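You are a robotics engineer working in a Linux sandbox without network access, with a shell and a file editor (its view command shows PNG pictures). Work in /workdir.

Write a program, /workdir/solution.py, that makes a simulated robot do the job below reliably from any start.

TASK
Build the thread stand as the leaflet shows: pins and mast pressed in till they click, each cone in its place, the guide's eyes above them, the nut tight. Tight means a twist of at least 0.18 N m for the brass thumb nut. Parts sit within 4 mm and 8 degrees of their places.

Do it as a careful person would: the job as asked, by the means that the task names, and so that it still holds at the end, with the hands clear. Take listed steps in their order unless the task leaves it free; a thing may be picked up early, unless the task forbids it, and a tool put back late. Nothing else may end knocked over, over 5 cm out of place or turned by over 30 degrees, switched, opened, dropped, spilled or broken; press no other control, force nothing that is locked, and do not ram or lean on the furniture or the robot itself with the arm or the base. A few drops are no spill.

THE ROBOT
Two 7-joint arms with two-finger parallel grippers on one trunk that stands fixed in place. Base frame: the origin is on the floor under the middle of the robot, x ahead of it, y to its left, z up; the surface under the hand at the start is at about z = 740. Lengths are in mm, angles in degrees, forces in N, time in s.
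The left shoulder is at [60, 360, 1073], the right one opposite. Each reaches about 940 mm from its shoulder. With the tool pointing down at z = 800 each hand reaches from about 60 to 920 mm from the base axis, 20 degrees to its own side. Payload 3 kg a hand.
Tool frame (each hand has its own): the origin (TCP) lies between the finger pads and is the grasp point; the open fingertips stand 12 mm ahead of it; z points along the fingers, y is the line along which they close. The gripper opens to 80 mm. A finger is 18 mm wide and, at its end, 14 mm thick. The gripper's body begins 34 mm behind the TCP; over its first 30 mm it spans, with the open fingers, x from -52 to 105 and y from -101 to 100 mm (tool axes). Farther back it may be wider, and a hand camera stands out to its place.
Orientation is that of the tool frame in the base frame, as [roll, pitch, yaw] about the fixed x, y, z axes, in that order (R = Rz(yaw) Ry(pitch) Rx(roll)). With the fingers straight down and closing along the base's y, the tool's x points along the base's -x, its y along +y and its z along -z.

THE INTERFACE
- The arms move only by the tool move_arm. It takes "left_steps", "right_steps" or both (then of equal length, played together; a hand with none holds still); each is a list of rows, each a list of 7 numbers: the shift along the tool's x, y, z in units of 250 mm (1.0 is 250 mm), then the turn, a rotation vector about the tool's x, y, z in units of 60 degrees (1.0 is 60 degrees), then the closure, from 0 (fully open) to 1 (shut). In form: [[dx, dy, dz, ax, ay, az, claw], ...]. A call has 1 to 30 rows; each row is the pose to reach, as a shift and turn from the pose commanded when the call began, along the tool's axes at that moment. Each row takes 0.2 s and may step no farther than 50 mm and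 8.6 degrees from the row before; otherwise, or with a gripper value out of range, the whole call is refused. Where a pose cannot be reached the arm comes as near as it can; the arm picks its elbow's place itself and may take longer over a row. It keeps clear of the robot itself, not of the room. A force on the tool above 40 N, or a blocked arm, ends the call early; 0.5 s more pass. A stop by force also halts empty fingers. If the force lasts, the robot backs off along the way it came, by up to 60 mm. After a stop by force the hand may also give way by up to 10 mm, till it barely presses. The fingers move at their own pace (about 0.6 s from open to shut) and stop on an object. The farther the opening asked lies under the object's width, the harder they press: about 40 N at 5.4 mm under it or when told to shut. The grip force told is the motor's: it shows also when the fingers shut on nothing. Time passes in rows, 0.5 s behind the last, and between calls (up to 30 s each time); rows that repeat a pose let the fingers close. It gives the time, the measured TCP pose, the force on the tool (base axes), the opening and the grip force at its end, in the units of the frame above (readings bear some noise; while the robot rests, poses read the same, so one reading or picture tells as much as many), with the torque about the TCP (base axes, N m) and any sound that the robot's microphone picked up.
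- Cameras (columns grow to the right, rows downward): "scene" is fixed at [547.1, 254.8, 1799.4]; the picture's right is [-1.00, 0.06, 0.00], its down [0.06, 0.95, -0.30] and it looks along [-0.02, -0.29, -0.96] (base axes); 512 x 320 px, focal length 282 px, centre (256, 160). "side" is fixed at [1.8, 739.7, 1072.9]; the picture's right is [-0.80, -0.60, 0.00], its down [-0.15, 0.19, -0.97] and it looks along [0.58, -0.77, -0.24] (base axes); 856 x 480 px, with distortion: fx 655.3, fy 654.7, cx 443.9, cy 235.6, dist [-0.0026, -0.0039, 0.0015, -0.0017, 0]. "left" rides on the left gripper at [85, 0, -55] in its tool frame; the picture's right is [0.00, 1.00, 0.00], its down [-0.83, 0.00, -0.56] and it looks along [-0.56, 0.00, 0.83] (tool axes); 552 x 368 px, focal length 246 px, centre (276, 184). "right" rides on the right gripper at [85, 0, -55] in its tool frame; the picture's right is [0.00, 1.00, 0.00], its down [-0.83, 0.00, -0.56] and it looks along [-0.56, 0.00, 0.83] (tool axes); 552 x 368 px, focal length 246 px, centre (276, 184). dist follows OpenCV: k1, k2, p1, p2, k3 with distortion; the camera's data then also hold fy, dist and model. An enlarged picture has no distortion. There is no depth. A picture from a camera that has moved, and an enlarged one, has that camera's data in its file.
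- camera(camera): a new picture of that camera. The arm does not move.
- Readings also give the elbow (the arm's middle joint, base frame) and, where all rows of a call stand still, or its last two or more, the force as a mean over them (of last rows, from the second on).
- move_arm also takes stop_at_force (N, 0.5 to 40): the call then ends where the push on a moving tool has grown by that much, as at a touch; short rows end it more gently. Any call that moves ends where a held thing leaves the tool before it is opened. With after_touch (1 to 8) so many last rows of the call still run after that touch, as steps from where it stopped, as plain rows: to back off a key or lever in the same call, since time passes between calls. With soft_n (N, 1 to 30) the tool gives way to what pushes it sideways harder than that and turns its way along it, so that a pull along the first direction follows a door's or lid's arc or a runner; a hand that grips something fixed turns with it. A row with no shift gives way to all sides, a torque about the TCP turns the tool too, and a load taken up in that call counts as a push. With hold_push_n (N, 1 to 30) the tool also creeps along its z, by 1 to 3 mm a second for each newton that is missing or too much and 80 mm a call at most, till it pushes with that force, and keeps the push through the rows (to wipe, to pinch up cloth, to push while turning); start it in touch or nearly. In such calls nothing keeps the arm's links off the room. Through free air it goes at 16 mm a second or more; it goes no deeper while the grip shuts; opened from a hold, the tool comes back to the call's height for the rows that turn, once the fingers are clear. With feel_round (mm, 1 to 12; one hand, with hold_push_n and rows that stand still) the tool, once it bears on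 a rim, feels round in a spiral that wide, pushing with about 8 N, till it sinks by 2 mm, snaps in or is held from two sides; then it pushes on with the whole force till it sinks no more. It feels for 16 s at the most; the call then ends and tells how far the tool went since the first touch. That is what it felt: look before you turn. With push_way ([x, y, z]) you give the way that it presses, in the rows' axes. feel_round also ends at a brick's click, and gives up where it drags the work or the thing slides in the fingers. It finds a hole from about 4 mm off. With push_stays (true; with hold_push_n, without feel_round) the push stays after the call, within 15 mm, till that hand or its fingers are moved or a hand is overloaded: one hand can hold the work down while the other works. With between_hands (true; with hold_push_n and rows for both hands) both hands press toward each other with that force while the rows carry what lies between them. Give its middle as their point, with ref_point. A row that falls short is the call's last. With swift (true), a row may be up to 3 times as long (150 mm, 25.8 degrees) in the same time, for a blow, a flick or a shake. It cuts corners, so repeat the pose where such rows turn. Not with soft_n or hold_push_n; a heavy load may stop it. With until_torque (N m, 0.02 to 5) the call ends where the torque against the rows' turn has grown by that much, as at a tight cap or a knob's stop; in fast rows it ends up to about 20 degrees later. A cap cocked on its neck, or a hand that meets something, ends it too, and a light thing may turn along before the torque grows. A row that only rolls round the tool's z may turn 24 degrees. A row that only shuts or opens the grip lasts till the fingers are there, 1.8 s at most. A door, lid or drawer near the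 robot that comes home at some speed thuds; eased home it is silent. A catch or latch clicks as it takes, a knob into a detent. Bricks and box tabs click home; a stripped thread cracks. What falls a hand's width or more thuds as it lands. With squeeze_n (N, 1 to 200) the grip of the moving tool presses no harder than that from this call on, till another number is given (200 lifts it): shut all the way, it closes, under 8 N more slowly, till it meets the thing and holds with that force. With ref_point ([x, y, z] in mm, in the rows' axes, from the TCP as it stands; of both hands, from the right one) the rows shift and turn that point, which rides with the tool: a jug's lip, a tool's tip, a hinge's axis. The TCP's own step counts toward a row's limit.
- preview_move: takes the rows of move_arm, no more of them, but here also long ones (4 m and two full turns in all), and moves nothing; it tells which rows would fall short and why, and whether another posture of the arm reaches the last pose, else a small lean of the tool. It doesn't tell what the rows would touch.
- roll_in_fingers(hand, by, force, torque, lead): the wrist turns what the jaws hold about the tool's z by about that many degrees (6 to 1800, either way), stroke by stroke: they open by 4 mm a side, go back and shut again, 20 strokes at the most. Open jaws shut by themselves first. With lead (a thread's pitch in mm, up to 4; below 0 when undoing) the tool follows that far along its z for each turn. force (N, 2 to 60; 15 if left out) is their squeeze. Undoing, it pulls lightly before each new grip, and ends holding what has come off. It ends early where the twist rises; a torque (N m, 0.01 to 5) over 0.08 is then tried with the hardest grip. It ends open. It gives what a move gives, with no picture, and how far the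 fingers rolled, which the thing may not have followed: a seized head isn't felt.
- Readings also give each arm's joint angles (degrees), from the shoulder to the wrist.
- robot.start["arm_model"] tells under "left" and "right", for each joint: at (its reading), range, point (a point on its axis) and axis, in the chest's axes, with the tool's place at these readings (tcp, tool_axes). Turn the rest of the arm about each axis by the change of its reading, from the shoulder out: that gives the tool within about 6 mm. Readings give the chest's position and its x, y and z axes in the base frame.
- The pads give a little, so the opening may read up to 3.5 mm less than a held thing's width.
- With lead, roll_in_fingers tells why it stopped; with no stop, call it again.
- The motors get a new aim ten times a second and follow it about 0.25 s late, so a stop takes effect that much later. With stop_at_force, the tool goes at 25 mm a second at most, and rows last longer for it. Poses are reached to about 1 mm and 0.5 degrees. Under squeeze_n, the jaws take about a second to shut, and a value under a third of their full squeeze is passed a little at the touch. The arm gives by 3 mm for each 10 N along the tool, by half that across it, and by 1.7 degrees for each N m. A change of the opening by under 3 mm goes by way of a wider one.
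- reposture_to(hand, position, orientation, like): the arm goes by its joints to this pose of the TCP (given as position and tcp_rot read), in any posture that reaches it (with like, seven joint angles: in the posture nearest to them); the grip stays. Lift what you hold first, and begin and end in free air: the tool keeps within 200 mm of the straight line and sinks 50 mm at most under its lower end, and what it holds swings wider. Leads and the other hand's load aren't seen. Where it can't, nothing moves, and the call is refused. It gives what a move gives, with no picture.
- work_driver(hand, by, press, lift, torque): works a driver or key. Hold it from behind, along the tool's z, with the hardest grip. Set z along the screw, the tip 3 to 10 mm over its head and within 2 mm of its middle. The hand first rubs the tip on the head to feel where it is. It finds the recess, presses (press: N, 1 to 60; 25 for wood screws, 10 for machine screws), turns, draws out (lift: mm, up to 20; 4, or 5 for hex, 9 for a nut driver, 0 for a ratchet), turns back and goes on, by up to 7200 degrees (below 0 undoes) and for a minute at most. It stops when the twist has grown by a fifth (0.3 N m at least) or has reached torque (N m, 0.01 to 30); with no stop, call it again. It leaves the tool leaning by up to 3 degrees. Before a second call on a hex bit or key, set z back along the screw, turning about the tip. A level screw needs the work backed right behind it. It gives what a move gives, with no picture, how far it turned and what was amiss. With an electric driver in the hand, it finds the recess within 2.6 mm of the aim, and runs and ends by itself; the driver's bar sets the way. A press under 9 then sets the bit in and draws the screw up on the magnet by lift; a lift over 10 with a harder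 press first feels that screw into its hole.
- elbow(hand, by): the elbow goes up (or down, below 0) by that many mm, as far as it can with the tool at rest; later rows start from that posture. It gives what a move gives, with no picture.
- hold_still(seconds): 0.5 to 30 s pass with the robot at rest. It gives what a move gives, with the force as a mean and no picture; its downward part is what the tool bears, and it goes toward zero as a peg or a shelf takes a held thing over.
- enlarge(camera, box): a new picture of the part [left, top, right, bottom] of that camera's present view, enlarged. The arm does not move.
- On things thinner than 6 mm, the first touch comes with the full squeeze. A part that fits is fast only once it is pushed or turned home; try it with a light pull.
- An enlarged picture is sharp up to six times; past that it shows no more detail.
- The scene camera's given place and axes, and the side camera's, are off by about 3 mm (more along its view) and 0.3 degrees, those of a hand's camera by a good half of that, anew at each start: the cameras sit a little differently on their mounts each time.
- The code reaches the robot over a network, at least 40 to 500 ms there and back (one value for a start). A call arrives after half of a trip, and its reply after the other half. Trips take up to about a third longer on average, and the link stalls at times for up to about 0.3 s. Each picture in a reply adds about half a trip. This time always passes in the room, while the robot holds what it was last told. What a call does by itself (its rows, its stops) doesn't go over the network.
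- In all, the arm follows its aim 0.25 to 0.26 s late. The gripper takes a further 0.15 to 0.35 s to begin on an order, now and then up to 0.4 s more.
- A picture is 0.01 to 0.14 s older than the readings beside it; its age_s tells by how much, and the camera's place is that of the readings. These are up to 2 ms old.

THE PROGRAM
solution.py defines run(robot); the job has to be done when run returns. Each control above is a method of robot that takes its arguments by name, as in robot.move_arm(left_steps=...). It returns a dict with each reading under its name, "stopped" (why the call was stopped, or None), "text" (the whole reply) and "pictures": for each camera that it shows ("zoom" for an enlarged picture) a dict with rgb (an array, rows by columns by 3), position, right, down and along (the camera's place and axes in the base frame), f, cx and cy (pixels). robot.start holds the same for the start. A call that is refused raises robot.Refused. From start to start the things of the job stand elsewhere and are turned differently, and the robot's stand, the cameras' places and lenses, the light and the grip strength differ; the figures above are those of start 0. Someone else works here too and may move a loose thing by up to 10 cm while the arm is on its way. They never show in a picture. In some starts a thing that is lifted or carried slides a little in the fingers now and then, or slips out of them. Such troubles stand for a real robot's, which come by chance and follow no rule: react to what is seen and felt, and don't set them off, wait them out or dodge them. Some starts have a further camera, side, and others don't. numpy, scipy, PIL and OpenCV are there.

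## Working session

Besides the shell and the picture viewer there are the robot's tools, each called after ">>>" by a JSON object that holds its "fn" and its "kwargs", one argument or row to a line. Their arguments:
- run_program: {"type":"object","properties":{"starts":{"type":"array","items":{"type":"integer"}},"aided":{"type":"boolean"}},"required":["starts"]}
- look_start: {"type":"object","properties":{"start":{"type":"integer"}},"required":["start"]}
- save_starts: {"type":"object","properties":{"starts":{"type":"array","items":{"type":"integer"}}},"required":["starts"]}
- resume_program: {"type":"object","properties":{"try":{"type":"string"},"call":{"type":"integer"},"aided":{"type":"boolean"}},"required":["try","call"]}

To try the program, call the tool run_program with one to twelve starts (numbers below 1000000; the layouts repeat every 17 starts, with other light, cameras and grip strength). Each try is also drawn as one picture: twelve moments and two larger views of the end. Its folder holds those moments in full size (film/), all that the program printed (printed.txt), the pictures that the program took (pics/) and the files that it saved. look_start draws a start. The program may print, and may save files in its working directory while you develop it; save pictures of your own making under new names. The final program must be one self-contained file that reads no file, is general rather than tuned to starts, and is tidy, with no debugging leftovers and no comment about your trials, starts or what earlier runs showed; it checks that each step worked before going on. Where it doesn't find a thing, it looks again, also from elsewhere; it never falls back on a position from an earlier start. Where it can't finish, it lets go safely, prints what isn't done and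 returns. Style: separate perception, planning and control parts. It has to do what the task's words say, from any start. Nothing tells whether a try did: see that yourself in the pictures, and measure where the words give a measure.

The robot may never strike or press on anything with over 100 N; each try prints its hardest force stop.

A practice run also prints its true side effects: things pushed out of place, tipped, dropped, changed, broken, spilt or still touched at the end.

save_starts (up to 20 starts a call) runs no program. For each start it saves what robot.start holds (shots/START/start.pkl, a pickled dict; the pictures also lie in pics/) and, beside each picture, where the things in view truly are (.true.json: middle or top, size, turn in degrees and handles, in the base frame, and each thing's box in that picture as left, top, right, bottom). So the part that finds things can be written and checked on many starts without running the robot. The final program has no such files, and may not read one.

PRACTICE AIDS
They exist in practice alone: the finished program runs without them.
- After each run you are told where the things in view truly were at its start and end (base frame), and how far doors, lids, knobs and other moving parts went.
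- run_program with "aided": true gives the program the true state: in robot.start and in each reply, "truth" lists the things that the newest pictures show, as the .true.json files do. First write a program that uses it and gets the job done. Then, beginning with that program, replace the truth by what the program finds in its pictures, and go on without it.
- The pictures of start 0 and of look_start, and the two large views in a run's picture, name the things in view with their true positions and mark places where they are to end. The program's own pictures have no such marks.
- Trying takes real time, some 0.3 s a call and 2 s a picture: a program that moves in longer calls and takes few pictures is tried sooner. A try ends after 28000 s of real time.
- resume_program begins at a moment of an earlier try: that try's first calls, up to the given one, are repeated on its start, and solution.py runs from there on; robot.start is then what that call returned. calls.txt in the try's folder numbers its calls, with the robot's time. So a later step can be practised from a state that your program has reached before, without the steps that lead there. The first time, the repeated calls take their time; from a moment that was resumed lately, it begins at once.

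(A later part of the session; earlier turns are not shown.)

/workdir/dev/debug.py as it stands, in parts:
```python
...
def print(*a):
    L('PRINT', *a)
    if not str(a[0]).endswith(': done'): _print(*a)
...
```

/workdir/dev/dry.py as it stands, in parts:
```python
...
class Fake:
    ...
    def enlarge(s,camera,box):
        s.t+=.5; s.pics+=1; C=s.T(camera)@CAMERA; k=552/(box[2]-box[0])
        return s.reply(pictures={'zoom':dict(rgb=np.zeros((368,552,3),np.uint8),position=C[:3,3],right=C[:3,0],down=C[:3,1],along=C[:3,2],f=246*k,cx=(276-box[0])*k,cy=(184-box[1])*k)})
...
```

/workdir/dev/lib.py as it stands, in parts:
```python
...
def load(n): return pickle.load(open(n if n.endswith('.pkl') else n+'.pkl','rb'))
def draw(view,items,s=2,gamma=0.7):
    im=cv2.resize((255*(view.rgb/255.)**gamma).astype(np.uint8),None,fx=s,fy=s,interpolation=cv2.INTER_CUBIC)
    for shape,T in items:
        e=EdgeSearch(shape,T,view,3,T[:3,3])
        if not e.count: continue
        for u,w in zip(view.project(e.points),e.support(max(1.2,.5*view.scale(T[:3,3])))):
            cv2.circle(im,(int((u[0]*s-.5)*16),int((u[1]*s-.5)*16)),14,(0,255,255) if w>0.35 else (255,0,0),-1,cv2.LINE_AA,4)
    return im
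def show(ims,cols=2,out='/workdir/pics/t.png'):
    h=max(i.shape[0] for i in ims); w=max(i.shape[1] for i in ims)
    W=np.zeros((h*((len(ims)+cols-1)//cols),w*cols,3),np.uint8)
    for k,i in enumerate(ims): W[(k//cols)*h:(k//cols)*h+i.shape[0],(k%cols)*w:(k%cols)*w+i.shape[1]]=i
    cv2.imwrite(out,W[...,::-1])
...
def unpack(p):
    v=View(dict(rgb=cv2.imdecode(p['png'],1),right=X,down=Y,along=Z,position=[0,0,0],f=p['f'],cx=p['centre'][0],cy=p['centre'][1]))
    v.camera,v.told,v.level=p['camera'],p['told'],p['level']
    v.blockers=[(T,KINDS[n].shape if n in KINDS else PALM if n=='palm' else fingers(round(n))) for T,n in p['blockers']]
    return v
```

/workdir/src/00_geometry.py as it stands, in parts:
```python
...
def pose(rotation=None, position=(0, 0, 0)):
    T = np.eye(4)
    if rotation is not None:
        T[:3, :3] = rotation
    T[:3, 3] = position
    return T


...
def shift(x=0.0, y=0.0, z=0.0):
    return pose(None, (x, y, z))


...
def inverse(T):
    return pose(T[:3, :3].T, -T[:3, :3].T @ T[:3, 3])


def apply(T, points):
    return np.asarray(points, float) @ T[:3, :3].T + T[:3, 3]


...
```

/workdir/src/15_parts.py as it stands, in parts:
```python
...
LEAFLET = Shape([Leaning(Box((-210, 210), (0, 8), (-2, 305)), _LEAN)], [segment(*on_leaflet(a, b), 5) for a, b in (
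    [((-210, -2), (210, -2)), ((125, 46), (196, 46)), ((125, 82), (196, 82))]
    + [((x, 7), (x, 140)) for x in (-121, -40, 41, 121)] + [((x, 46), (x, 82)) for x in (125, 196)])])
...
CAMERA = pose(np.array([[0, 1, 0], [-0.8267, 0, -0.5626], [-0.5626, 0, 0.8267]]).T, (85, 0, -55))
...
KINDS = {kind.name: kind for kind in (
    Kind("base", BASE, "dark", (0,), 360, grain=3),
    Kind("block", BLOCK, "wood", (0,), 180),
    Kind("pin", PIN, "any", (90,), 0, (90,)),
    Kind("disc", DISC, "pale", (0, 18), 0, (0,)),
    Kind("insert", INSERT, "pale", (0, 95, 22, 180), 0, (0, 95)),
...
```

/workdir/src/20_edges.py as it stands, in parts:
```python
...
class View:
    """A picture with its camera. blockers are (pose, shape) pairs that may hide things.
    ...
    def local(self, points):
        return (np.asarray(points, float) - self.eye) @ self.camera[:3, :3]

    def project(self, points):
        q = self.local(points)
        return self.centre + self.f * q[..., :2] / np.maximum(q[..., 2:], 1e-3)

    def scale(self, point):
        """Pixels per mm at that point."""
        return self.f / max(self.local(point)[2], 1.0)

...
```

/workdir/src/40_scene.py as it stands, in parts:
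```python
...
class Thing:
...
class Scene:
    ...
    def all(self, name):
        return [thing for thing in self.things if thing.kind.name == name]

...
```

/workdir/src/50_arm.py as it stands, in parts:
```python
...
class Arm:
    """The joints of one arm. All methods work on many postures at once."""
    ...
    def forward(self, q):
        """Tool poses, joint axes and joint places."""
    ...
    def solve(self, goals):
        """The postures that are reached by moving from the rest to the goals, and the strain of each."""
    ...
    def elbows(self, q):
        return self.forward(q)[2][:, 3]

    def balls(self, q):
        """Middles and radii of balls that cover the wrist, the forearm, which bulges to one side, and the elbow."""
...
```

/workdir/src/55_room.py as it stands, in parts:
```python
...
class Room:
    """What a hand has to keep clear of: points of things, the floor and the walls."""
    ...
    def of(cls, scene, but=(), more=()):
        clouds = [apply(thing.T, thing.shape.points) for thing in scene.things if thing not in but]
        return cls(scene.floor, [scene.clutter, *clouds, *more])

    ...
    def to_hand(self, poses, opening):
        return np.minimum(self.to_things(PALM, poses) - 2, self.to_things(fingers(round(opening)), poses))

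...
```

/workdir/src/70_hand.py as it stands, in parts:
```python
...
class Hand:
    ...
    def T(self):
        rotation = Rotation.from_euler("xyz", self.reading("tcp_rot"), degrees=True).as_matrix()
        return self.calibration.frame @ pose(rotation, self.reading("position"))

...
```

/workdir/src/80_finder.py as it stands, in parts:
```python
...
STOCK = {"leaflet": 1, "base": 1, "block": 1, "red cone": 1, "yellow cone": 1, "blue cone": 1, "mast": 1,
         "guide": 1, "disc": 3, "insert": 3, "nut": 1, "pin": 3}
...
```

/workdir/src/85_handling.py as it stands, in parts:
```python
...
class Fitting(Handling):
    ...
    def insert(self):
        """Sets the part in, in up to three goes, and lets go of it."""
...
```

```bash
cd /workdir && cat src/15_parts.py
```

```text
# ======================================================================================
# The parts. Each has its origin in the middle of its underside and z up, as when built in.
# ======================================================================================


def turned(profile, rings, step=3.0):
    """A round shape from (z, radius) corners; rings are the (z, radius) of its circular edges."""
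    solids = [Frustum(z0, z1, r0, r1) for (z0, r0), (z1, r1) in zip(profile, profile[1:]) if z1 > z0]
    lines = [ring(z, r, count=max(12, int(2 * np.pi * r / step))) for z, r in rings]
    return Shape(solids, lines, [s for s in solids if s.z1 - s.z0 > 1.5 * step], step)


def box_edges(box, step, upright_step):
    (x0, y0, z0), (x1, y1, z1) = box.low, box.high
    return [rectangle((x0, x1), (y0, y1), z, step) for z in (z0, z1)] + [
        segment((x, y, z0), (x, y, z1), upright_step) for x in (x0, x1) for y in (y0, y1)]


def square(half, z, step, y=0.0):
    return rectangle((-half, half), (y - half, y + half), z, step)


MAT_SIZE, MAT_THICKNESS, MAT_GRID = np.array([370.0, 720.0]), 9.0, 10.0
MAT = Shape([Box((-185, 185), (-360, 360), (-MAT_THICKNESS, 0))], [rectangle((-185, 185), (-360, 360), 0, 12)])

BOSSES = [(-80, -22), (0, -22), (80, -22)]      # left to right, with the mast behind
SOCKET, PLATE_TOP = (0, 42), 18.0
BASE = Shape(
    [Box((-125, 125), (-48.5, 48.5), (0, 18)), Box((-111, 111), (-62.5, 62.5), (0, 18)), Box((-13, 13), (29, 55), (18, 42.5))]
    + [Frustum(0, 18, 14, centre=(x, y)) for x in (-111, 111) for y in (-48.5, 48.5)]
    + [Frustum(18, 29, 12, centre=c) for c in BOSSES],
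    [rectangle((-125, 125), (-62.5, 62.5), z, 8, corner=14) for z in (0, 17.5)]
    + [ring(z, r, c, n) for c in BOSSES for z, r, n in ((30, 11.8, 24), (30, 5.1, 16), (29, 4.1, 12))]
    + [square(half, z, 3, 42) for half, z in ((12.8, 44), (7.7, 44), (6.2, 42.5))])

PIN = turned([(0, 4), (92, 4), (97, 3.5), (100, 2.3)], [(0, 3.8), (92, 4), (100, 2.2)], 1.5)
DISC = turned([(0, 28), (8, 28)], [(0, 28), (8, 27.8), (8, 4.8), (0, 4.8)], 4.0)
INSERT = turned([(0, 15.3), (36, 12.4), (38, 10.5)], [(0.3, 15.2), (38, 10.7), (38, 4.6), (0, 4.6)])
CONE = turned([(0, 21.5), (10, 21.2), (10, 24), (13, 28), (89, 19.8), (92, 16), (92, 10.5), (102, 9.6)],
              [(0, 21.5), (0, 18.5), (12.5, 27.8), (89.5, 19.5), (102, 9.6), (102, 6.7)], 4.0)
NUT = turned([(0, 6.5), (5, 6.5), (5, 14), (14, 14)], [(0, 6.5), (0, 3.1), (5, 13.8), (14, 13.6), (14, 3.1)], 2.5)

_STUD = Frustum(270, 281, 2.9)
MAST = Shape([Box((-6, 6), (-6, 6), (1.5, 260)), Box((-4, 4), (-4, 4), (260, 269)), _STUD],
             box_edges(Box((-6, 6), (-6, 6), (1.5, 260)), 2, 12) + box_edges(Box((-4, 4), (-4, 4), (260, 269)), 2, 2)
             + [ring(282, 2.2, count=12)], [_STUD], 1.5)

EYES = [(x, -64) for x in (-80, 0, 80)]
GUIDE = Shape(
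    [Box((-11, 11), (-11, 11), (0, 10)), Box((-7, 7), (-56, -11), (0, 10)), Box((-95, 95), (-72, -56), (0, 10))],
    [line for z in (0, 10) for line in (
        rectangle((-95, 95), (-72, -56), z, 6), square(11, z, 3), square(4.6, z, 2),
        segment((-7, -56, z), (-7, -11, z), 5), segment((7, -56, z), (7, -11, z), 5),
        *(ring(z, r, c, 12) for c in EYES for r in (5.8, 3.5)))])

_BLOCK = Box((-20, 20), (-60, 60), (0, 30))
BLOCK = Shape([_BLOCK], box_edges(_BLOCK, 5, 5))
BLOCK_HOLES = [(0, y, 5) for y in (-40, 0, 40)]
CRADLE_HEIGHT = 14.0


# The leaflet is a board that stands on its lower edge, along x, and leans back toward y.
_LEAN = raised(turn(X, -29), 4)


def on_leaflet(*spots):
    return apply(_LEAN, [(x, 0, up) for x, up in spots])


LEAFLET = Shape([Leaning(Box((-210, 210), (0, 8), (-2, 305)), _LEAN)], [segment(*on_leaflet(a, b), 5) for a, b in (
    [((-210, -2), (210, -2)), ((125, 46), (196, 46)), ((125, 82), (196, 82))]
    + [((x, 7), (x, 140)) for x in (-121, -40, 41, 121)] + [((x, 46), (x, 82)) for x in (125, 196)])])
LEAFLET_INK = on_leaflet((-194, 124), (-112, 128), (-33, 124), (-185, 22), (-163, 19), (-140, 17), (-105, 22), (-82, 19), (-58, 17),
                         (-30, 30), (-5, 26), (20, 20), (50, 40), (75, 34), (105, 31), (58, 58), (97, 50),
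                         (131, 75), (147, 75), (175, 75), (190, 75), (150, 53), (172, 53))
LEAFLET_PAPER = on_leaflet((-185, 80), (-140, 80), (-100, 72), (-55, 70), (-20, 55), (20, 60), (20, 90), (-20, 95), (55, 90), (112, 78),
                           (60, 18), (100, 14), (135, 32), (160, 32), (185, 32), (135, 96), (160, 96), (185, 96))

CAMERA = pose(np.array([[0, 1, 0], [-0.8267, 0, -0.5626], [-0.5626, 0, 0.8267]]).T, (85, 0, -55))
FINGERTIP = 12.5
PALM = Shape([Box((-18, 18), (-101, 101), (-46, -34)), Box((-28, 28), (-101, 101), (-105, -46)), Box((-52, -28), (-24, 24), (-81, -45)),
              Box((81, 105), (-14, 14), (-80, -52)), Box((28, 84), (-14, 14), (-96, -70)), Frustum(-260, -105, 50)])


@lru_cache(maxsize=None)
def fingers(opening):
    half = opening / 2
    return Shape([Box((-x, x), sorted((side * (half + y0), side * (half + y1))), zs)
                  for side in (-1, 1) for x, y0, y1, zs in ((9, 0, 15, (-5, FINGERTIP)), (10.5, 7, 26, (-34, -5)))])


@dataclass(frozen=True, eq=False)
class Kind:
    name: str
    shape: Shape
    tint: str
    tilts: tuple        # how far it may lean when loose, the likeliest first
    symmetry: float     # the turn round its z after which it looks the same; 0 if it is round
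    rests: tuple = ()   # the tilts at which it may be left on the mat, the handiest first
    grain: int = 1      # how coarsely it may be searched for
    shiny: bool = False


KINDS = {kind.name: kind for kind in (
    Kind("base", BASE, "dark", (0,), 360, grain=3),
    Kind("block", BLOCK, "wood", (0,), 180),
    Kind("pin", PIN, "any", (90,), 0, (90,)),
    Kind("disc", DISC, "pale", (0, 18), 0, (0,)),
    Kind("insert", INSERT, "pale", (0, 95, 22, 180), 0, (0, 95)),
    *(Kind(f"{colour} cone", CONE, colour, (0, 96, 52, 20, 74), 0, (0, 96)) for colour in ("red", "yellow", "blue")),
    Kind("mast", MAST, "pale", (90,), 90, (90,), grain=2, shiny=True),
    Kind("guide", GUIDE, "dark", (0,), 360, (0,), grain=2),
    Kind("nut", NUT, "yellow", (0, 45, 180, 20, 90), 0, (0, 90)),
    Kind("leaflet", LEAFLET, "any", (0,), 360))}
```

```bash
cd /workdir && export OMP_NUM_THREADS=1 OPENBLAS_NUM_THREADS=1; grep -a -h -o -E "(leant|lean|touch|struck|heard)[^|]*" runs/02[27]_*/log.txt | sed -E 's/[0-9]+/N/g' | cut -c1-90 | sort | uniq -c; ls runs/027_start37/stock*; cat > dev/sv2.py <<'E'
"""sv2.py RUN STOCK [scale]: show the views of a stock pickle"""
import sys; sys.path.insert(0,'/workdir/dev')
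from lib import *
d=load(f'/workdir/runs/{sys.argv[1]}/stock{sys.argv[2]}'); s=float(sys.argv[3]) if len(sys.argv)>3 else 1
V=[unpack(p) for p in d['views']]; print(len(V))
show([draw(v,[],s) for v in V],2 if s>.8 else 4)
E
python3 dev/sv2.py 027_start37 007
```

```text
     30 heard: snap
      1 heard: thud
      2 leant on something, up to N N
runs/027_start37/stock001.pkl
runs/027_start37/stock007.pkl
runs/027_start37/stock008.pkl
runs/027_start37/stock019.pkl
runs/027_start37/stock020.pkl
runs/027_start37/stock021.pkl
runs/027_start37/stock022.pkl
runs/027_start37/stock023.pkl
runs/027_start37/stock024.pkl
runs/027_start37/stock025.pkl
runs/027_start37/stock026.pkl
runs/027_start37/stock027.pkl
runs/027_start37/stock028.pkl
runs/027_start37/stock029.pkl
3
```

View /workdir/pics/t.png

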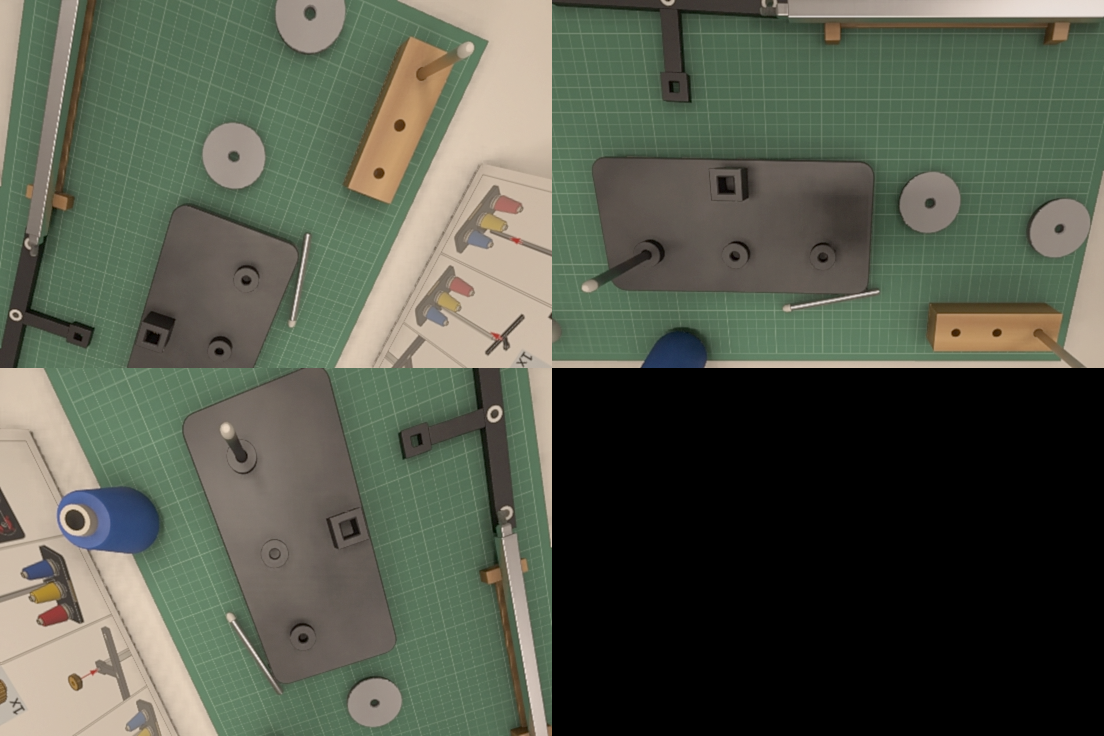

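```bash
cd /workdir && sed -n '1,/^def viewpoints/p' src/55_room.py
```

```text
# ======================================================================================
# Planning: keeping clear of things
# ======================================================================================

FAR = 40.0                      # clearances are not told apart beyond this
ZONE = np.array([560.0, 630.0])     # how far behind and beside the mat's middle the room is free


class Room:
    """What a hand has to keep clear of: points of things, the floor and the walls."""

    def __init__(self, floor, clouds):
        self.floor = floor
        self.points = np.vstack([np.full((1, 3), 1e5), *clouds]).astype(np.float32)
        self.tree = cKDTree(self.points)

    @classmethod
    def of(cls, scene, but=(), more=()):
        clouds = [apply(thing.T, thing.shape.points) for thing in scene.things if thing not in but]
        return cls(scene.floor, [scene.clutter, *clouds, *more])

    def to_things(self, shape, poses):
        """The least distance from the shape to any thing, for each pose."""
        low, high = shape.points.min(0) - FAR, shape.points.max(0) + FAR
        distances = np.full(len(poses), FAR)
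        for i, T in enumerate(poses):
            near = self.points[((self.points - apply(T, shape.middle).astype(np.float32)) ** 2).sum(1) < (shape.radius + FAR) ** 2]
            near = (near - T[:3, 3]) @ T[:3, :3]
            near = near[((near > low) & (near < high)).all(1)]
            if len(near):
                distances[i] = min(shape.distance(near).min(), FAR)
        return distances

    def to_floor(self, shape, poses):
        """The least height of the shape above the floor, or its distance to a wall, for each pose."""
        poses = np.asarray(poses)
        points = shape.corners @ poses[:, :3, :3].transpose(0, 2, 1) + poses[:, None, :3, 3]
        return np.minimum(points[..., 2] - self.floor.height(points, 2.0), self._to_walls(points)).min(1)

    def _to_walls(self, points):
        x, y, _ = np.moveaxis(points - self.floor.mat[:3, 3], -1, 0)
        return np.minimum(ZONE[0] - x, ZONE[1] + y)

    def to_arm(self, arm, postures):
        """The least distance from the forearm to anything, for each posture."""
        middles, radii = arm.balls(postures)
        distances = np.minimum(self.tree.query(middles, distance_upper_bound=150)[0], self._to_walls(middles) + 10)
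        return (np.minimum(distances, middles[..., 2] - TABLE_HEIGHT) - radii).min(1)

    def to_hand(self, poses, opening):
        return np.minimum(self.to_things(PALM, poses) - 2, self.to_things(fingers(round(opening)), poses))

    def to_all(self, arm, posture, T):
        """The least distance of the open hand and its forearm to anything."""
        return min(self.to_hand([T], FULL_OPENING)[0], self.to_floor(PALM, [T])[0], self.to_floor(fingers(FULL_OPENING), [T])[0],
                   self.to_arm(arm, posture[None])[0] + 10)


def arm_cloud(arm, posture, tool, opening):
    """Points on a hand and its forearm."""
    middles, radii = arm.balls(posture[None])
    ball = unit(Box((-1, 1), (-1, 1), (-1, 1)).surface(0.35))
    return np.vstack([apply(tool, PALM.points), apply(tool, fingers(round(opening)).points), *(m + r * ball for m, r in zip(middles[0], radii))])


def parking(side, floor):
    """Where the hand of that side (1 is left) waits, out of the other's way."""
    return shift(380, max(side * 540, floor.mat[1, 3] - ZONE[1] + 130), 1120) @ DOWN


@dataclass
class Load:
    thing: Thing
    held: np.ndarray        # its pose in the tool frame
    width: float


@dataclass
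class Route:
    clearance: float = -np.inf      # the least on the way; less is entered for awkward postures
    poses: list = ()
    postures: np.ndarray = None


def route(arm, posture, start, goal, room, opening, load=None, margin=22.0, lowest=880.0):
    """A route up from the start, across at the lowest free height, and down to the goal; with the margin if any has that."""
    (final,), (least_strain,) = arm.solve([goal])

    def clearances(poses):
        shapes = [(PALM, poses), (fingers(round(opening)), poses)] + ([(load.thing.shape, [T @ load.held for T in poses])] if load else [])
        return np.min([np.minimum(room.to_things(*s), room.to_floor(*s)) for s in shapes], 0)

    def crossings(a, b, first):
        """Poses from a to b, with rough postures where the arm is not just to follow them."""
        straight = line(a, b, 45, arm.roll_sign * (final[6] - posture[6]))
        yield straight, None
        last = arm.approach(final[None], b[None], 8)[0]
        steps = np.linspace(first, last, 2 + max(len(straight), int(np.abs(last - first).max() / 7.5)))[1:]
        by_joints = [*arm.forward(steps[:-1])[0], b]
        yield [pose(T[:3, :3], p) for T, p in zip(by_joints, np.linspace(a[:3, 3], b[:3, 3], len(steps) + 1)[1:])], steps
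        yield by_joints, steps
        for x in (-110, -10):
            bow = np.sin(np.linspace(0, np.pi, len(straight) + 1)[1:]) * (room.floor.mat[0, 3] + x - (a[0, 3] + b[0, 3]) / 2)
            yield [shift(offset) @ T for offset, T in zip(bow, straight)], None

    def ease(poses, postures):
        """What is left of the margin for the arm's links and joints."""
        strains = arm.strain(postures, np.array(poses))
        if strains.max() >= 2 or np.abs(np.diff(postures, axis=0)).max() > 40:
            return -np.inf
        return min(room.to_arm(arm, postures).min() + 10, margin - 20 * (strains.max() - 1.3),
                   margin - 40 * (strains[-1] - max(least_strain + 0.1, 0.95)), margin + 3 - np.abs(postures[-1] - final).max() / 15)

    allowed = np.minimum(clearances([start, goal]) - 3, margin)
    best = Route()
    for height in np.arange(max(min(start[2, 3], goal[2, 3]), lowest), 1290, 35):
        a, b = (at_height(T, max(height, T[2, 3])) for T in (start, goal))
        up, down = line(start, a, 40), line(b, goal, 40)
        shortfall = min((clearances(up) - allowed[0]).min(), (clearances(down) - allowed[1]).min(), 0)
        rising = arm.follow(posture, up)
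        for across, rough in crossings(a, b, rising[-1]):
            clearance = min(clearances(across).min(), margin + shortfall)
            if clearance > best.clearance + 0.5:
                crossing = arm.follow(rising[-1], across) if rough is None else arm.approach(rough, np.array(across), 5)
                poses, postures = up + across + down, np.vstack([rising, crossing, arm.follow(crossing[-1], down)])
                new = [True] + [sum(gap(A, B)) > 0.01 for A, B in zip(poses, poses[1:])]
                found = Route(min(clearance, ease(poses, postures)), list(itertools.compress(poses, new)), postures[new])
                best = max(best, found, key=lambda route: route.clearance)
            if best.clearance > margin - 1:
                return best
    return best


def looking_at(target, azimuth, slant, distance, off_axis=0.0):
    """The tool pose whose camera sees the target along that azimuth and slant from the vertical.

    The target shows by off_axis from the picture's middle toward the fingers.
    """
    T = turn(Z, azimuth) @ DOWN @ turn(Y, 34.2 - slant + off_axis)
    way = apply(turn(Z, azimuth), [np.sin(np.radians(slant)), 0, -np.cos(np.radians(slant))])
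    T[:3, 3] = target - distance * way - T[:3, :3] @ CAMERA[:3, 3]
    return T


def station(arm, room, target, azimuth, slant, distance):
    """A free pose within reach from which the camera looks at the target about that way, or None."""
    changes = sorted(((more, turned, share) for more in (0, 7, 14, 21, -10) for turned in (0, 20, -20, 40, -40) for share in (1, 0.88, 1.15)),
                     key=lambda c: abs(c[0]) + abs(c[1]) / 2 + 70 * abs(c[2] - 1))
    poses = [looking_at(target, azimuth + turned, slant + more, distance * share) for more, turned, share in changes]
    postures, strains = arm.solve(poses)
    return next((T for T, posture, strain in zip(poses, postures, strains) if strain < 0.9 and room.to_all(arm, posture, T) > 25), None)


def in_picture(tool, point):
    """Whether the hand camera's picture shows the point, well inside and off the fingers' sides."""
    x, y, depth = apply(inverse(tool @ CAMERA), point)
    return abs(x) < (0.7 if y < 0.1 * depth else 0.25) * depth and -0.65 * depth < y < 0.5 * depth


def sight(eye, target, subjects, blockers, reach=30.0):
    """The least share, over the subjects, of their edges round the target that can be seen from the eye."""
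    shares = []
    for thing in subjects:
        points = apply(thing.T, thing.shape.edges(apply(inverse(thing.T), eye))[0])
        distances = np.linalg.norm(points - target, axis=1)
        points = points[distances < distances.min(initial=1e3) + reach]
        others = [b for b in blockers if b[1] is not thing.shape or b[0] is not thing.T]
        shares.append(unhidden(points, eye, others).sum() / (len(points) + 1))
    return 0.7 * min(shares) + 0.3 * np.mean(shares)


def viewpoints(arm, now, target, subjects, blockers, room, eyes, slants=(50, 65, 80)):
```

```bash
cd /workdir && export OMP_NUM_THREADS=1 OPENBLAS_NUM_THREADS=1; cat > /tmp/a.py <<'E'
import sys; sys.path.insert(0,'/workdir/dev')
from lib import *
s=load('/workdir/runs/027_start34/state0347'); d=load('/workdir/runs/027_start34/fits/f045')
v=unpack(d['views'][0]); T=v.camera@inverse(CAMERA); print(T.round(2))
a=Arm.__new__(Arm); a.__dict__.update(s['arms'][0])
sc=Scene(s['mat']); sc.things=[Thing(KINDS[n],T_,r,b) for n,T_,r,b in s['things']]
print('mat',s['mat'][:3,3],'leaflet',sc.all('leaflet')[0].T[:3,3],sc.all('leaflet')[0].middle)
G=shift(*(np.array([766.7,19.1,805.4])-T[:3,3]))@T
q,st=a.solve([G]); print(q,st,a.elbows(q)); m,r=a.balls(q); print(np.c_[m[0],r]); print(a.forward(q)[2][0])
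room=Room.of(sc,but=sc.all('yellow cone')); print(room.tree.query(m[0])[0]-r, room.to_hand([G],62))
P=apply(sc.all('leaflet')[0].T,LEAFLET.points); print(P.min(0),P.max(0))
E
python3 /tmp/a.py; grep -a -E "^35[0-4] " runs/027_start34/calls.txt; ls runs/027_start34/film; grep -a -n -B3 "disc slipped" runs/027_start34/log.txt | cut -c1-150
```

```text
[[  0.88   0.05   0.48 764.33]
 [  0.04  -1.     0.02  18.33]
 [  0.48   0.    -0.88 851.5 ]
 [  0.     0.     0.     1.  ]]
mat [513.44 -49.64 749.03] leaflet [ 787.11 -117.47  740.22] [ 863.61 -111.02  874.89]
[[  21.1    54.76    5.66   81.57  -45.45   23.88 -114.96]] [0.18] [[ 341.83  242.71 1188.37]]
[[ 630.97   92.44  969.05   68.  ]
 [ 686.65  125.64 1000.38   64.  ]
 [ 647.28  151.17 1052.48   56.  ]
 [ 586.26  163.8  1092.4    60.  ]
 [ 512.87  169.04 1125.35   66.  ]
 [ 458.1   188.89 1174.08   68.  ]
 [ 320.46  195.49 1192.55   68.  ]
 [ 363.21  289.93 1184.18   68.  ]]
[[  59.76  360.22 1073.1 ]
 [  59.76  360.22 1073.1 ]
 [ 300.54  267.34 1255.45]
 [ 341.83  242.71 1188.37]
 [ 630.97   92.44  969.05]
 [ 630.97   92.44  969.05]
 [ 718.72   16.84  893.12]]
[ 54.02 127.99 162.9  181.27 206.72 267.06 341.95 342.45] [20.68]
[ 768.46 -326.8   738.57] [ 958.76  104.76 1011.21]
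350 779.1 s move_arm
351 780.2 s move_arm
352 782.6 s move_arm
353 785.0 s move_arm
354 785.9 s move_arm
00_0s.png
01_43s.png
02_110s.png
03_143s.png
04_205s.png
05_293s.png
06_426s.png
07_591s.png
08_821s.png
09_976s.png
10_1181s.png
11_1318s.png
140-  c132 t278 r move 3 {'stop_at_force': 12} [574.8, 150.5, 781.1] F [0.1, 0.6, 0.6] op 54.9 g27 ey -120  
141-  c133 t279 r move 3  [575.2, 149.9, 820.6] F [0.0, -0.3, 0.2] op 54.9 g27 ey -131  
142-  c134 t282 r move 15  [566.3, 126.6, 890.3] F [0.8, 0.5, 0.1] op 0.0 g21 ey -149 stopped in row 8 (right hand): the held thing left the tool; the
143:PRINT the disc slipped out of the fingers; trying again
```

View /workdir/start0/pics/000_side.png

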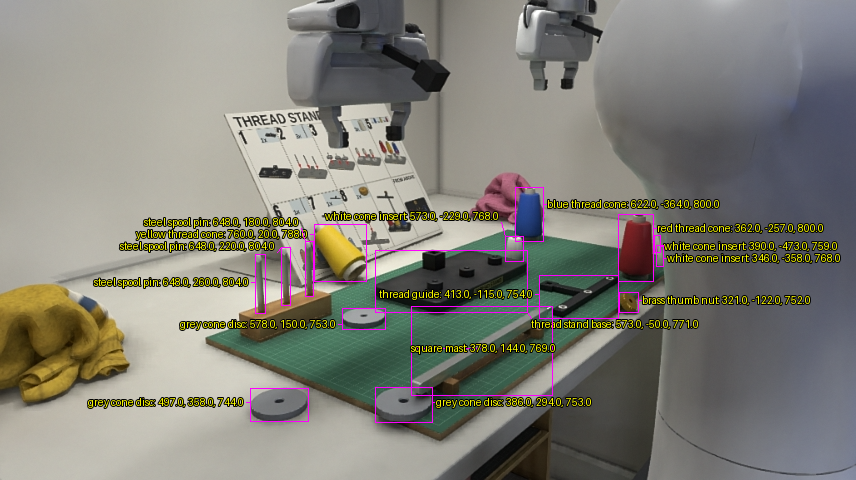

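```bash
cd /workdir && grep -a -E "^  c3(3[0-9]|4[0-8]) " runs/027_start34/log.txt | cut -c1-110 | tail -9; grep -a -n "STEP yellow" runs/027_start34/log.txt; grep -a "PLAN yellow" runs/027_start34/log.txt | cut -c1-160
```

```text
  c335 t738 r move 20  [590.5, -162.7, 907.5] F [0.5, -0.4, -0.3] op 38.8 g0 ey -312  
  c337 t740 l move 3  [548.9, 33.2, 972.9] F [0.2, -0.3, -0.8] op 41.6 g27 ey 278  
  c338 t742 l move 4  [550.3, 33.7, 956.1] F [-0.8, 1.0, -1.0] op 41.6 g27 ey 275  
  c341 t745 l move 3  [550.0, 32.9, 950.3] F [0.5, -0.2, -0.2] op 41.6 g27 ey 271  
  c342 t747 l move 6 {'stop_at_force': 5} [549.5, 34.1, 939.2] F [0.4, 0.0, -1.8] op 41.6 g27 ey 271  
  c343 t751 l move 13 {'stop_at_force': 6} [550.1, 30.3, 869.1] F [0.3, -0.9, 1.2] op 41.6 g27 ey 243 stopped 
  c344 t753 l move 1  [550.1, 30.3, 869.1] F [0.7, 0.1, -0.4] op 54.7 g0 ey 243  
  c345 t756 l move 6 {'stop_at_force': 12} [549.4, 31.8, 928.5] F [-0.5, -0.2, -0.3] op 54.7 g0 ey 262  
  c348 t777 l move 29  [763.2, 18.4, 853.1] F [0.0, -0.1, -0.6] op 62.6 g0 ey 246  
369:STEP yellow cone call 347 cpu 206
411:STEP yellow cone call 387 cpu 226
PLAN yellow cone [760.53  20.29 786.93] direct left cost 1.96 pitch 80 h 59 slide 0 out [0. 0. 0.] pick y -87 place y -75 13s
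PLAN yellow cone [760.78  20.52 787.47] direct left cost 2.93 pitch -65 h 68 slide 0 out [0. 0. 0.] pick y 93 place y 90 20s
```

```bash
cd /workdir && export OMP_NUM_THREADS=1 OPENBLAS_NUM_THREADS=1; grep -a "FOUND leaflet" runs/027_start34/log.txt; python3 - <<'E'
import json,glob
for f in glob.glob('shots/0/**/*side*.true.json',recursive=True)[:1]:
    for o in json.load(open(f)) if isinstance(json.load(open(f)),list) else json.load(open(f)).get('things',[]):
        if 'leaflet' in o['name']: print(o)
E
cat > solution.py <<'E'
import numpy as np, cv2
def run(robot):
    r=robot.camera(camera='right'); cv2.imwrite('a.png',r['pictures']['right']['rgb'][...,::-1])
    r=robot.camera(camera='left'); cv2.imwrite('b.png',r['pictures']['left']['rgb'][...,::-1])
    r=robot.enlarge(camera='scene',box=[150,70,360,210]); cv2.imwrite('c.png',r['pictures']['zoom']['rgb'][...,::-1])
    try:
        r=robot.camera(camera='side'); cv2.imwrite('d.png',r['pictures']['side']['rgb'][...,::-1])
    except Exception as e: pass
    open('out.txt','w').write(r['text'])
E
```

```text
FOUND leaflet 1.00 [ 863.61 -111.02  874.89] tilt 0 head -85.2 
```

>>> {"fn": "resume_program", "kwargs": {
  "try": "runs/027_start34",
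  "call": 352,
  "aided": true
}}

```text
start 34: the program ran to its end; ended at 784 s after 4 calls; force stops 0; side effects: cs cone0 is still touched; picture: runs/028_start34/film.png
truly, at the start (base frame, mm): thread stand base middle [573.0, -50.0, 771.0], turned -90.0 degrees; grey cone disc middle [386.0, 294.0, 753.0], turned -179.0 degrees; white cone insert middle [573.0, -229.0, 768.0], turned 165.0 degrees; red thread cone middle [362.0, -257.0, 800.0], turned -15.0 degrees; grey cone disc middle [578.0, 150.0, 753.0], turned 165.0 degrees; white cone insert middle [390.0, -473.0, 759.0], turned -90.0 degrees; yellow thread cone middle [760.0, 20.0, 788.0], turned -153.0 degrees; grey cone disc middle [497.0, 358.0, 744.0], turned 72.0 degrees; white cone insert middle [346.0, -358.0, 768.0], turned 33.0 degrees; blue thread cone middle [622.0, -364.0, 800.0], turned 178.0 degrees; thread guide middle [413.0, -115.0, 754.0], turned -90.0 degrees; steel spool pin middle [648.0, 260.0, 804.0], turned -90.0 degrees; steel spool pin middle [648.0, 220.0, 804.0], turned -90.0 degrees; steel spool pin middle [648.0, 180.0, 804.0], turned -90.0 degrees; square mast middle [378.0, 144.0, 769.0], turned 115.0 degrees; brass thumb nut middle [321.0, -122.0, 752.0], turned 124.0 degrees
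truly, at the end (base frame, mm): thread stand base middle [573.0, -50.0, 771.0], turned -90.0 degrees; grey cone disc middle [551.0, -130.0, 783.0], turned 1.0 degrees; red thread cone middle [553.0, 29.0, 838.0], turned 0.0 degrees; grey cone disc middle [552.0, -50.0, 783.0], turned -158.0 degrees; white cone insert middle [551.0, -130.0, 806.0], turned -78.0 degrees; yellow thread cone middle [760.0, 20.0, 788.0], turned -153.0 degrees; grey cone disc middle [552.0, 31.0, 783.0], turned 59.0 degrees; white cone insert middle [551.0, -50.0, 806.0], turned -112.0 degrees; blue thread cone middle [622.0, -364.0, 800.0], turned 178.0 degrees; thread guide middle [413.0, -115.0, 754.0], turned -90.0 degrees; steel spool pin middle [551.0, -130.0, 818.0], turned -149.0 degrees; steel spool pin middle [551.0, -50.0, 817.0], turned 163.0 degrees; square mast middle [378.0, 144.0, 769.0], turned 115.0 degrees; brass thumb nut middle [321.0, -122.0, 752.0], turned 124.0 degrees; thread stand leaflet middle [880.0, -108.0, 873.0], turned -85.0 degrees; green project board middle [513.0, -50.0, 744.0], turned -90.0 degrees
```

```bash
cd /workdir/runs/028_start34 && grep -a "left_joint\|left_elbow\|left_pos" out.txt; python3 - <<'E'
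import cv2,numpy as np,os
ims=[cv2.resize(cv2.imread(f),(640,400)) for f in ('a.png','b.png','c.png','d.png') if os.path.exists(f)]
while len(ims)<4: ims.append(0*ims[0])
cv2.imwrite('/workdir/pics/t.png',np.vstack([np.hstack(ims[:2]),np.hstack(ims[2:])]))
E
```

```text
(no output)
```

View /workdir/pics/t.png

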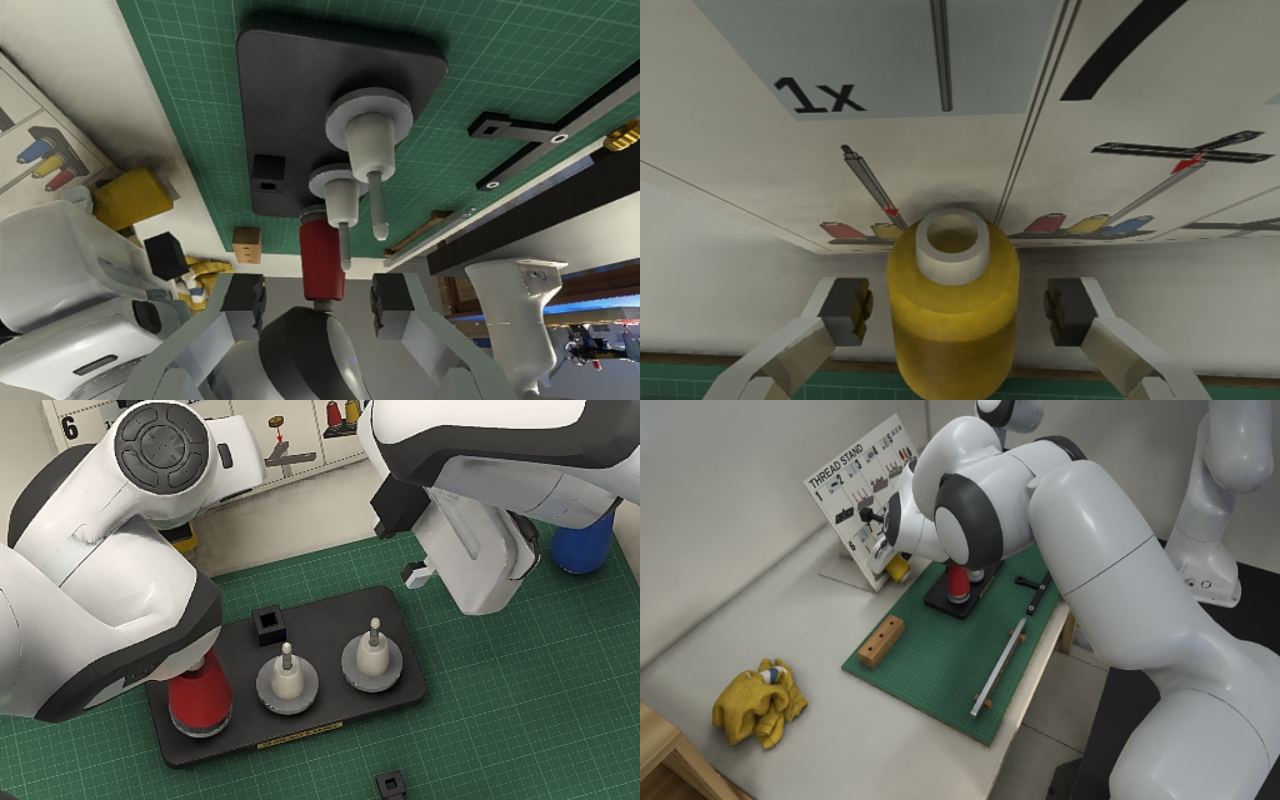

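```bash
cd /workdir && export OMP_NUM_THREADS=1 OPENBLAS_NUM_THREADS=1; cat runs/028_start34/out.txt | head -20; ls runs/028_start34/pics; cat > dev/armview.py <<'E'
import sys; sys.path.insert(0,'/workdir/dev')
from lib import *
def overlay(pic,arms,qs,s=1):
    v=View(pic); im=cv2.resize(v.rgb,None,fx=s,fy=s)
    for a,q in zip(arms,qs):
        m,r=a.balls(np.array([q]))
        for c,rr in zip(m[0],r):
            if v.local(c)[2]>100: cv2.circle(im,tuple((v.project(c)*s).astype(int)),int(rr*v.scale(c)*s),(255,0,0),1,cv2.LINE_AA)
    return im
def arms_of(st): return [Arm(st['arm_model'][n],pose(np.array(st['chest axes']).T,st['chest position'])) for n in ('left','right')]
if __name__=='__main__':
    ims=[]
    for n in sys.argv[1:]:
        st=load(f'/workdir/shots/{n}/start'); A=arms_of(st); qs=[st[f'{h}_joint angles'] for h in ('left','right')]
        ims.append(overlay(st['pictures']['scene'],A,qs,1.25))
    print([(a.forearm_sign,a.axes[5].round(2)) for a in A])
    show(ims,2)
E
python3 dev/armview.py 0 3 5 7
```

```text
taken399_right.json
399_right.png
400_left.json
400_left.png
401_zoom.json
401_zoom.png
402_side.json
402_side.png
[(1.0, array([0.34, 0.94, 0.  ])), (-1.0, array([-0.04,  1.  ,  0.  ]))]
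```

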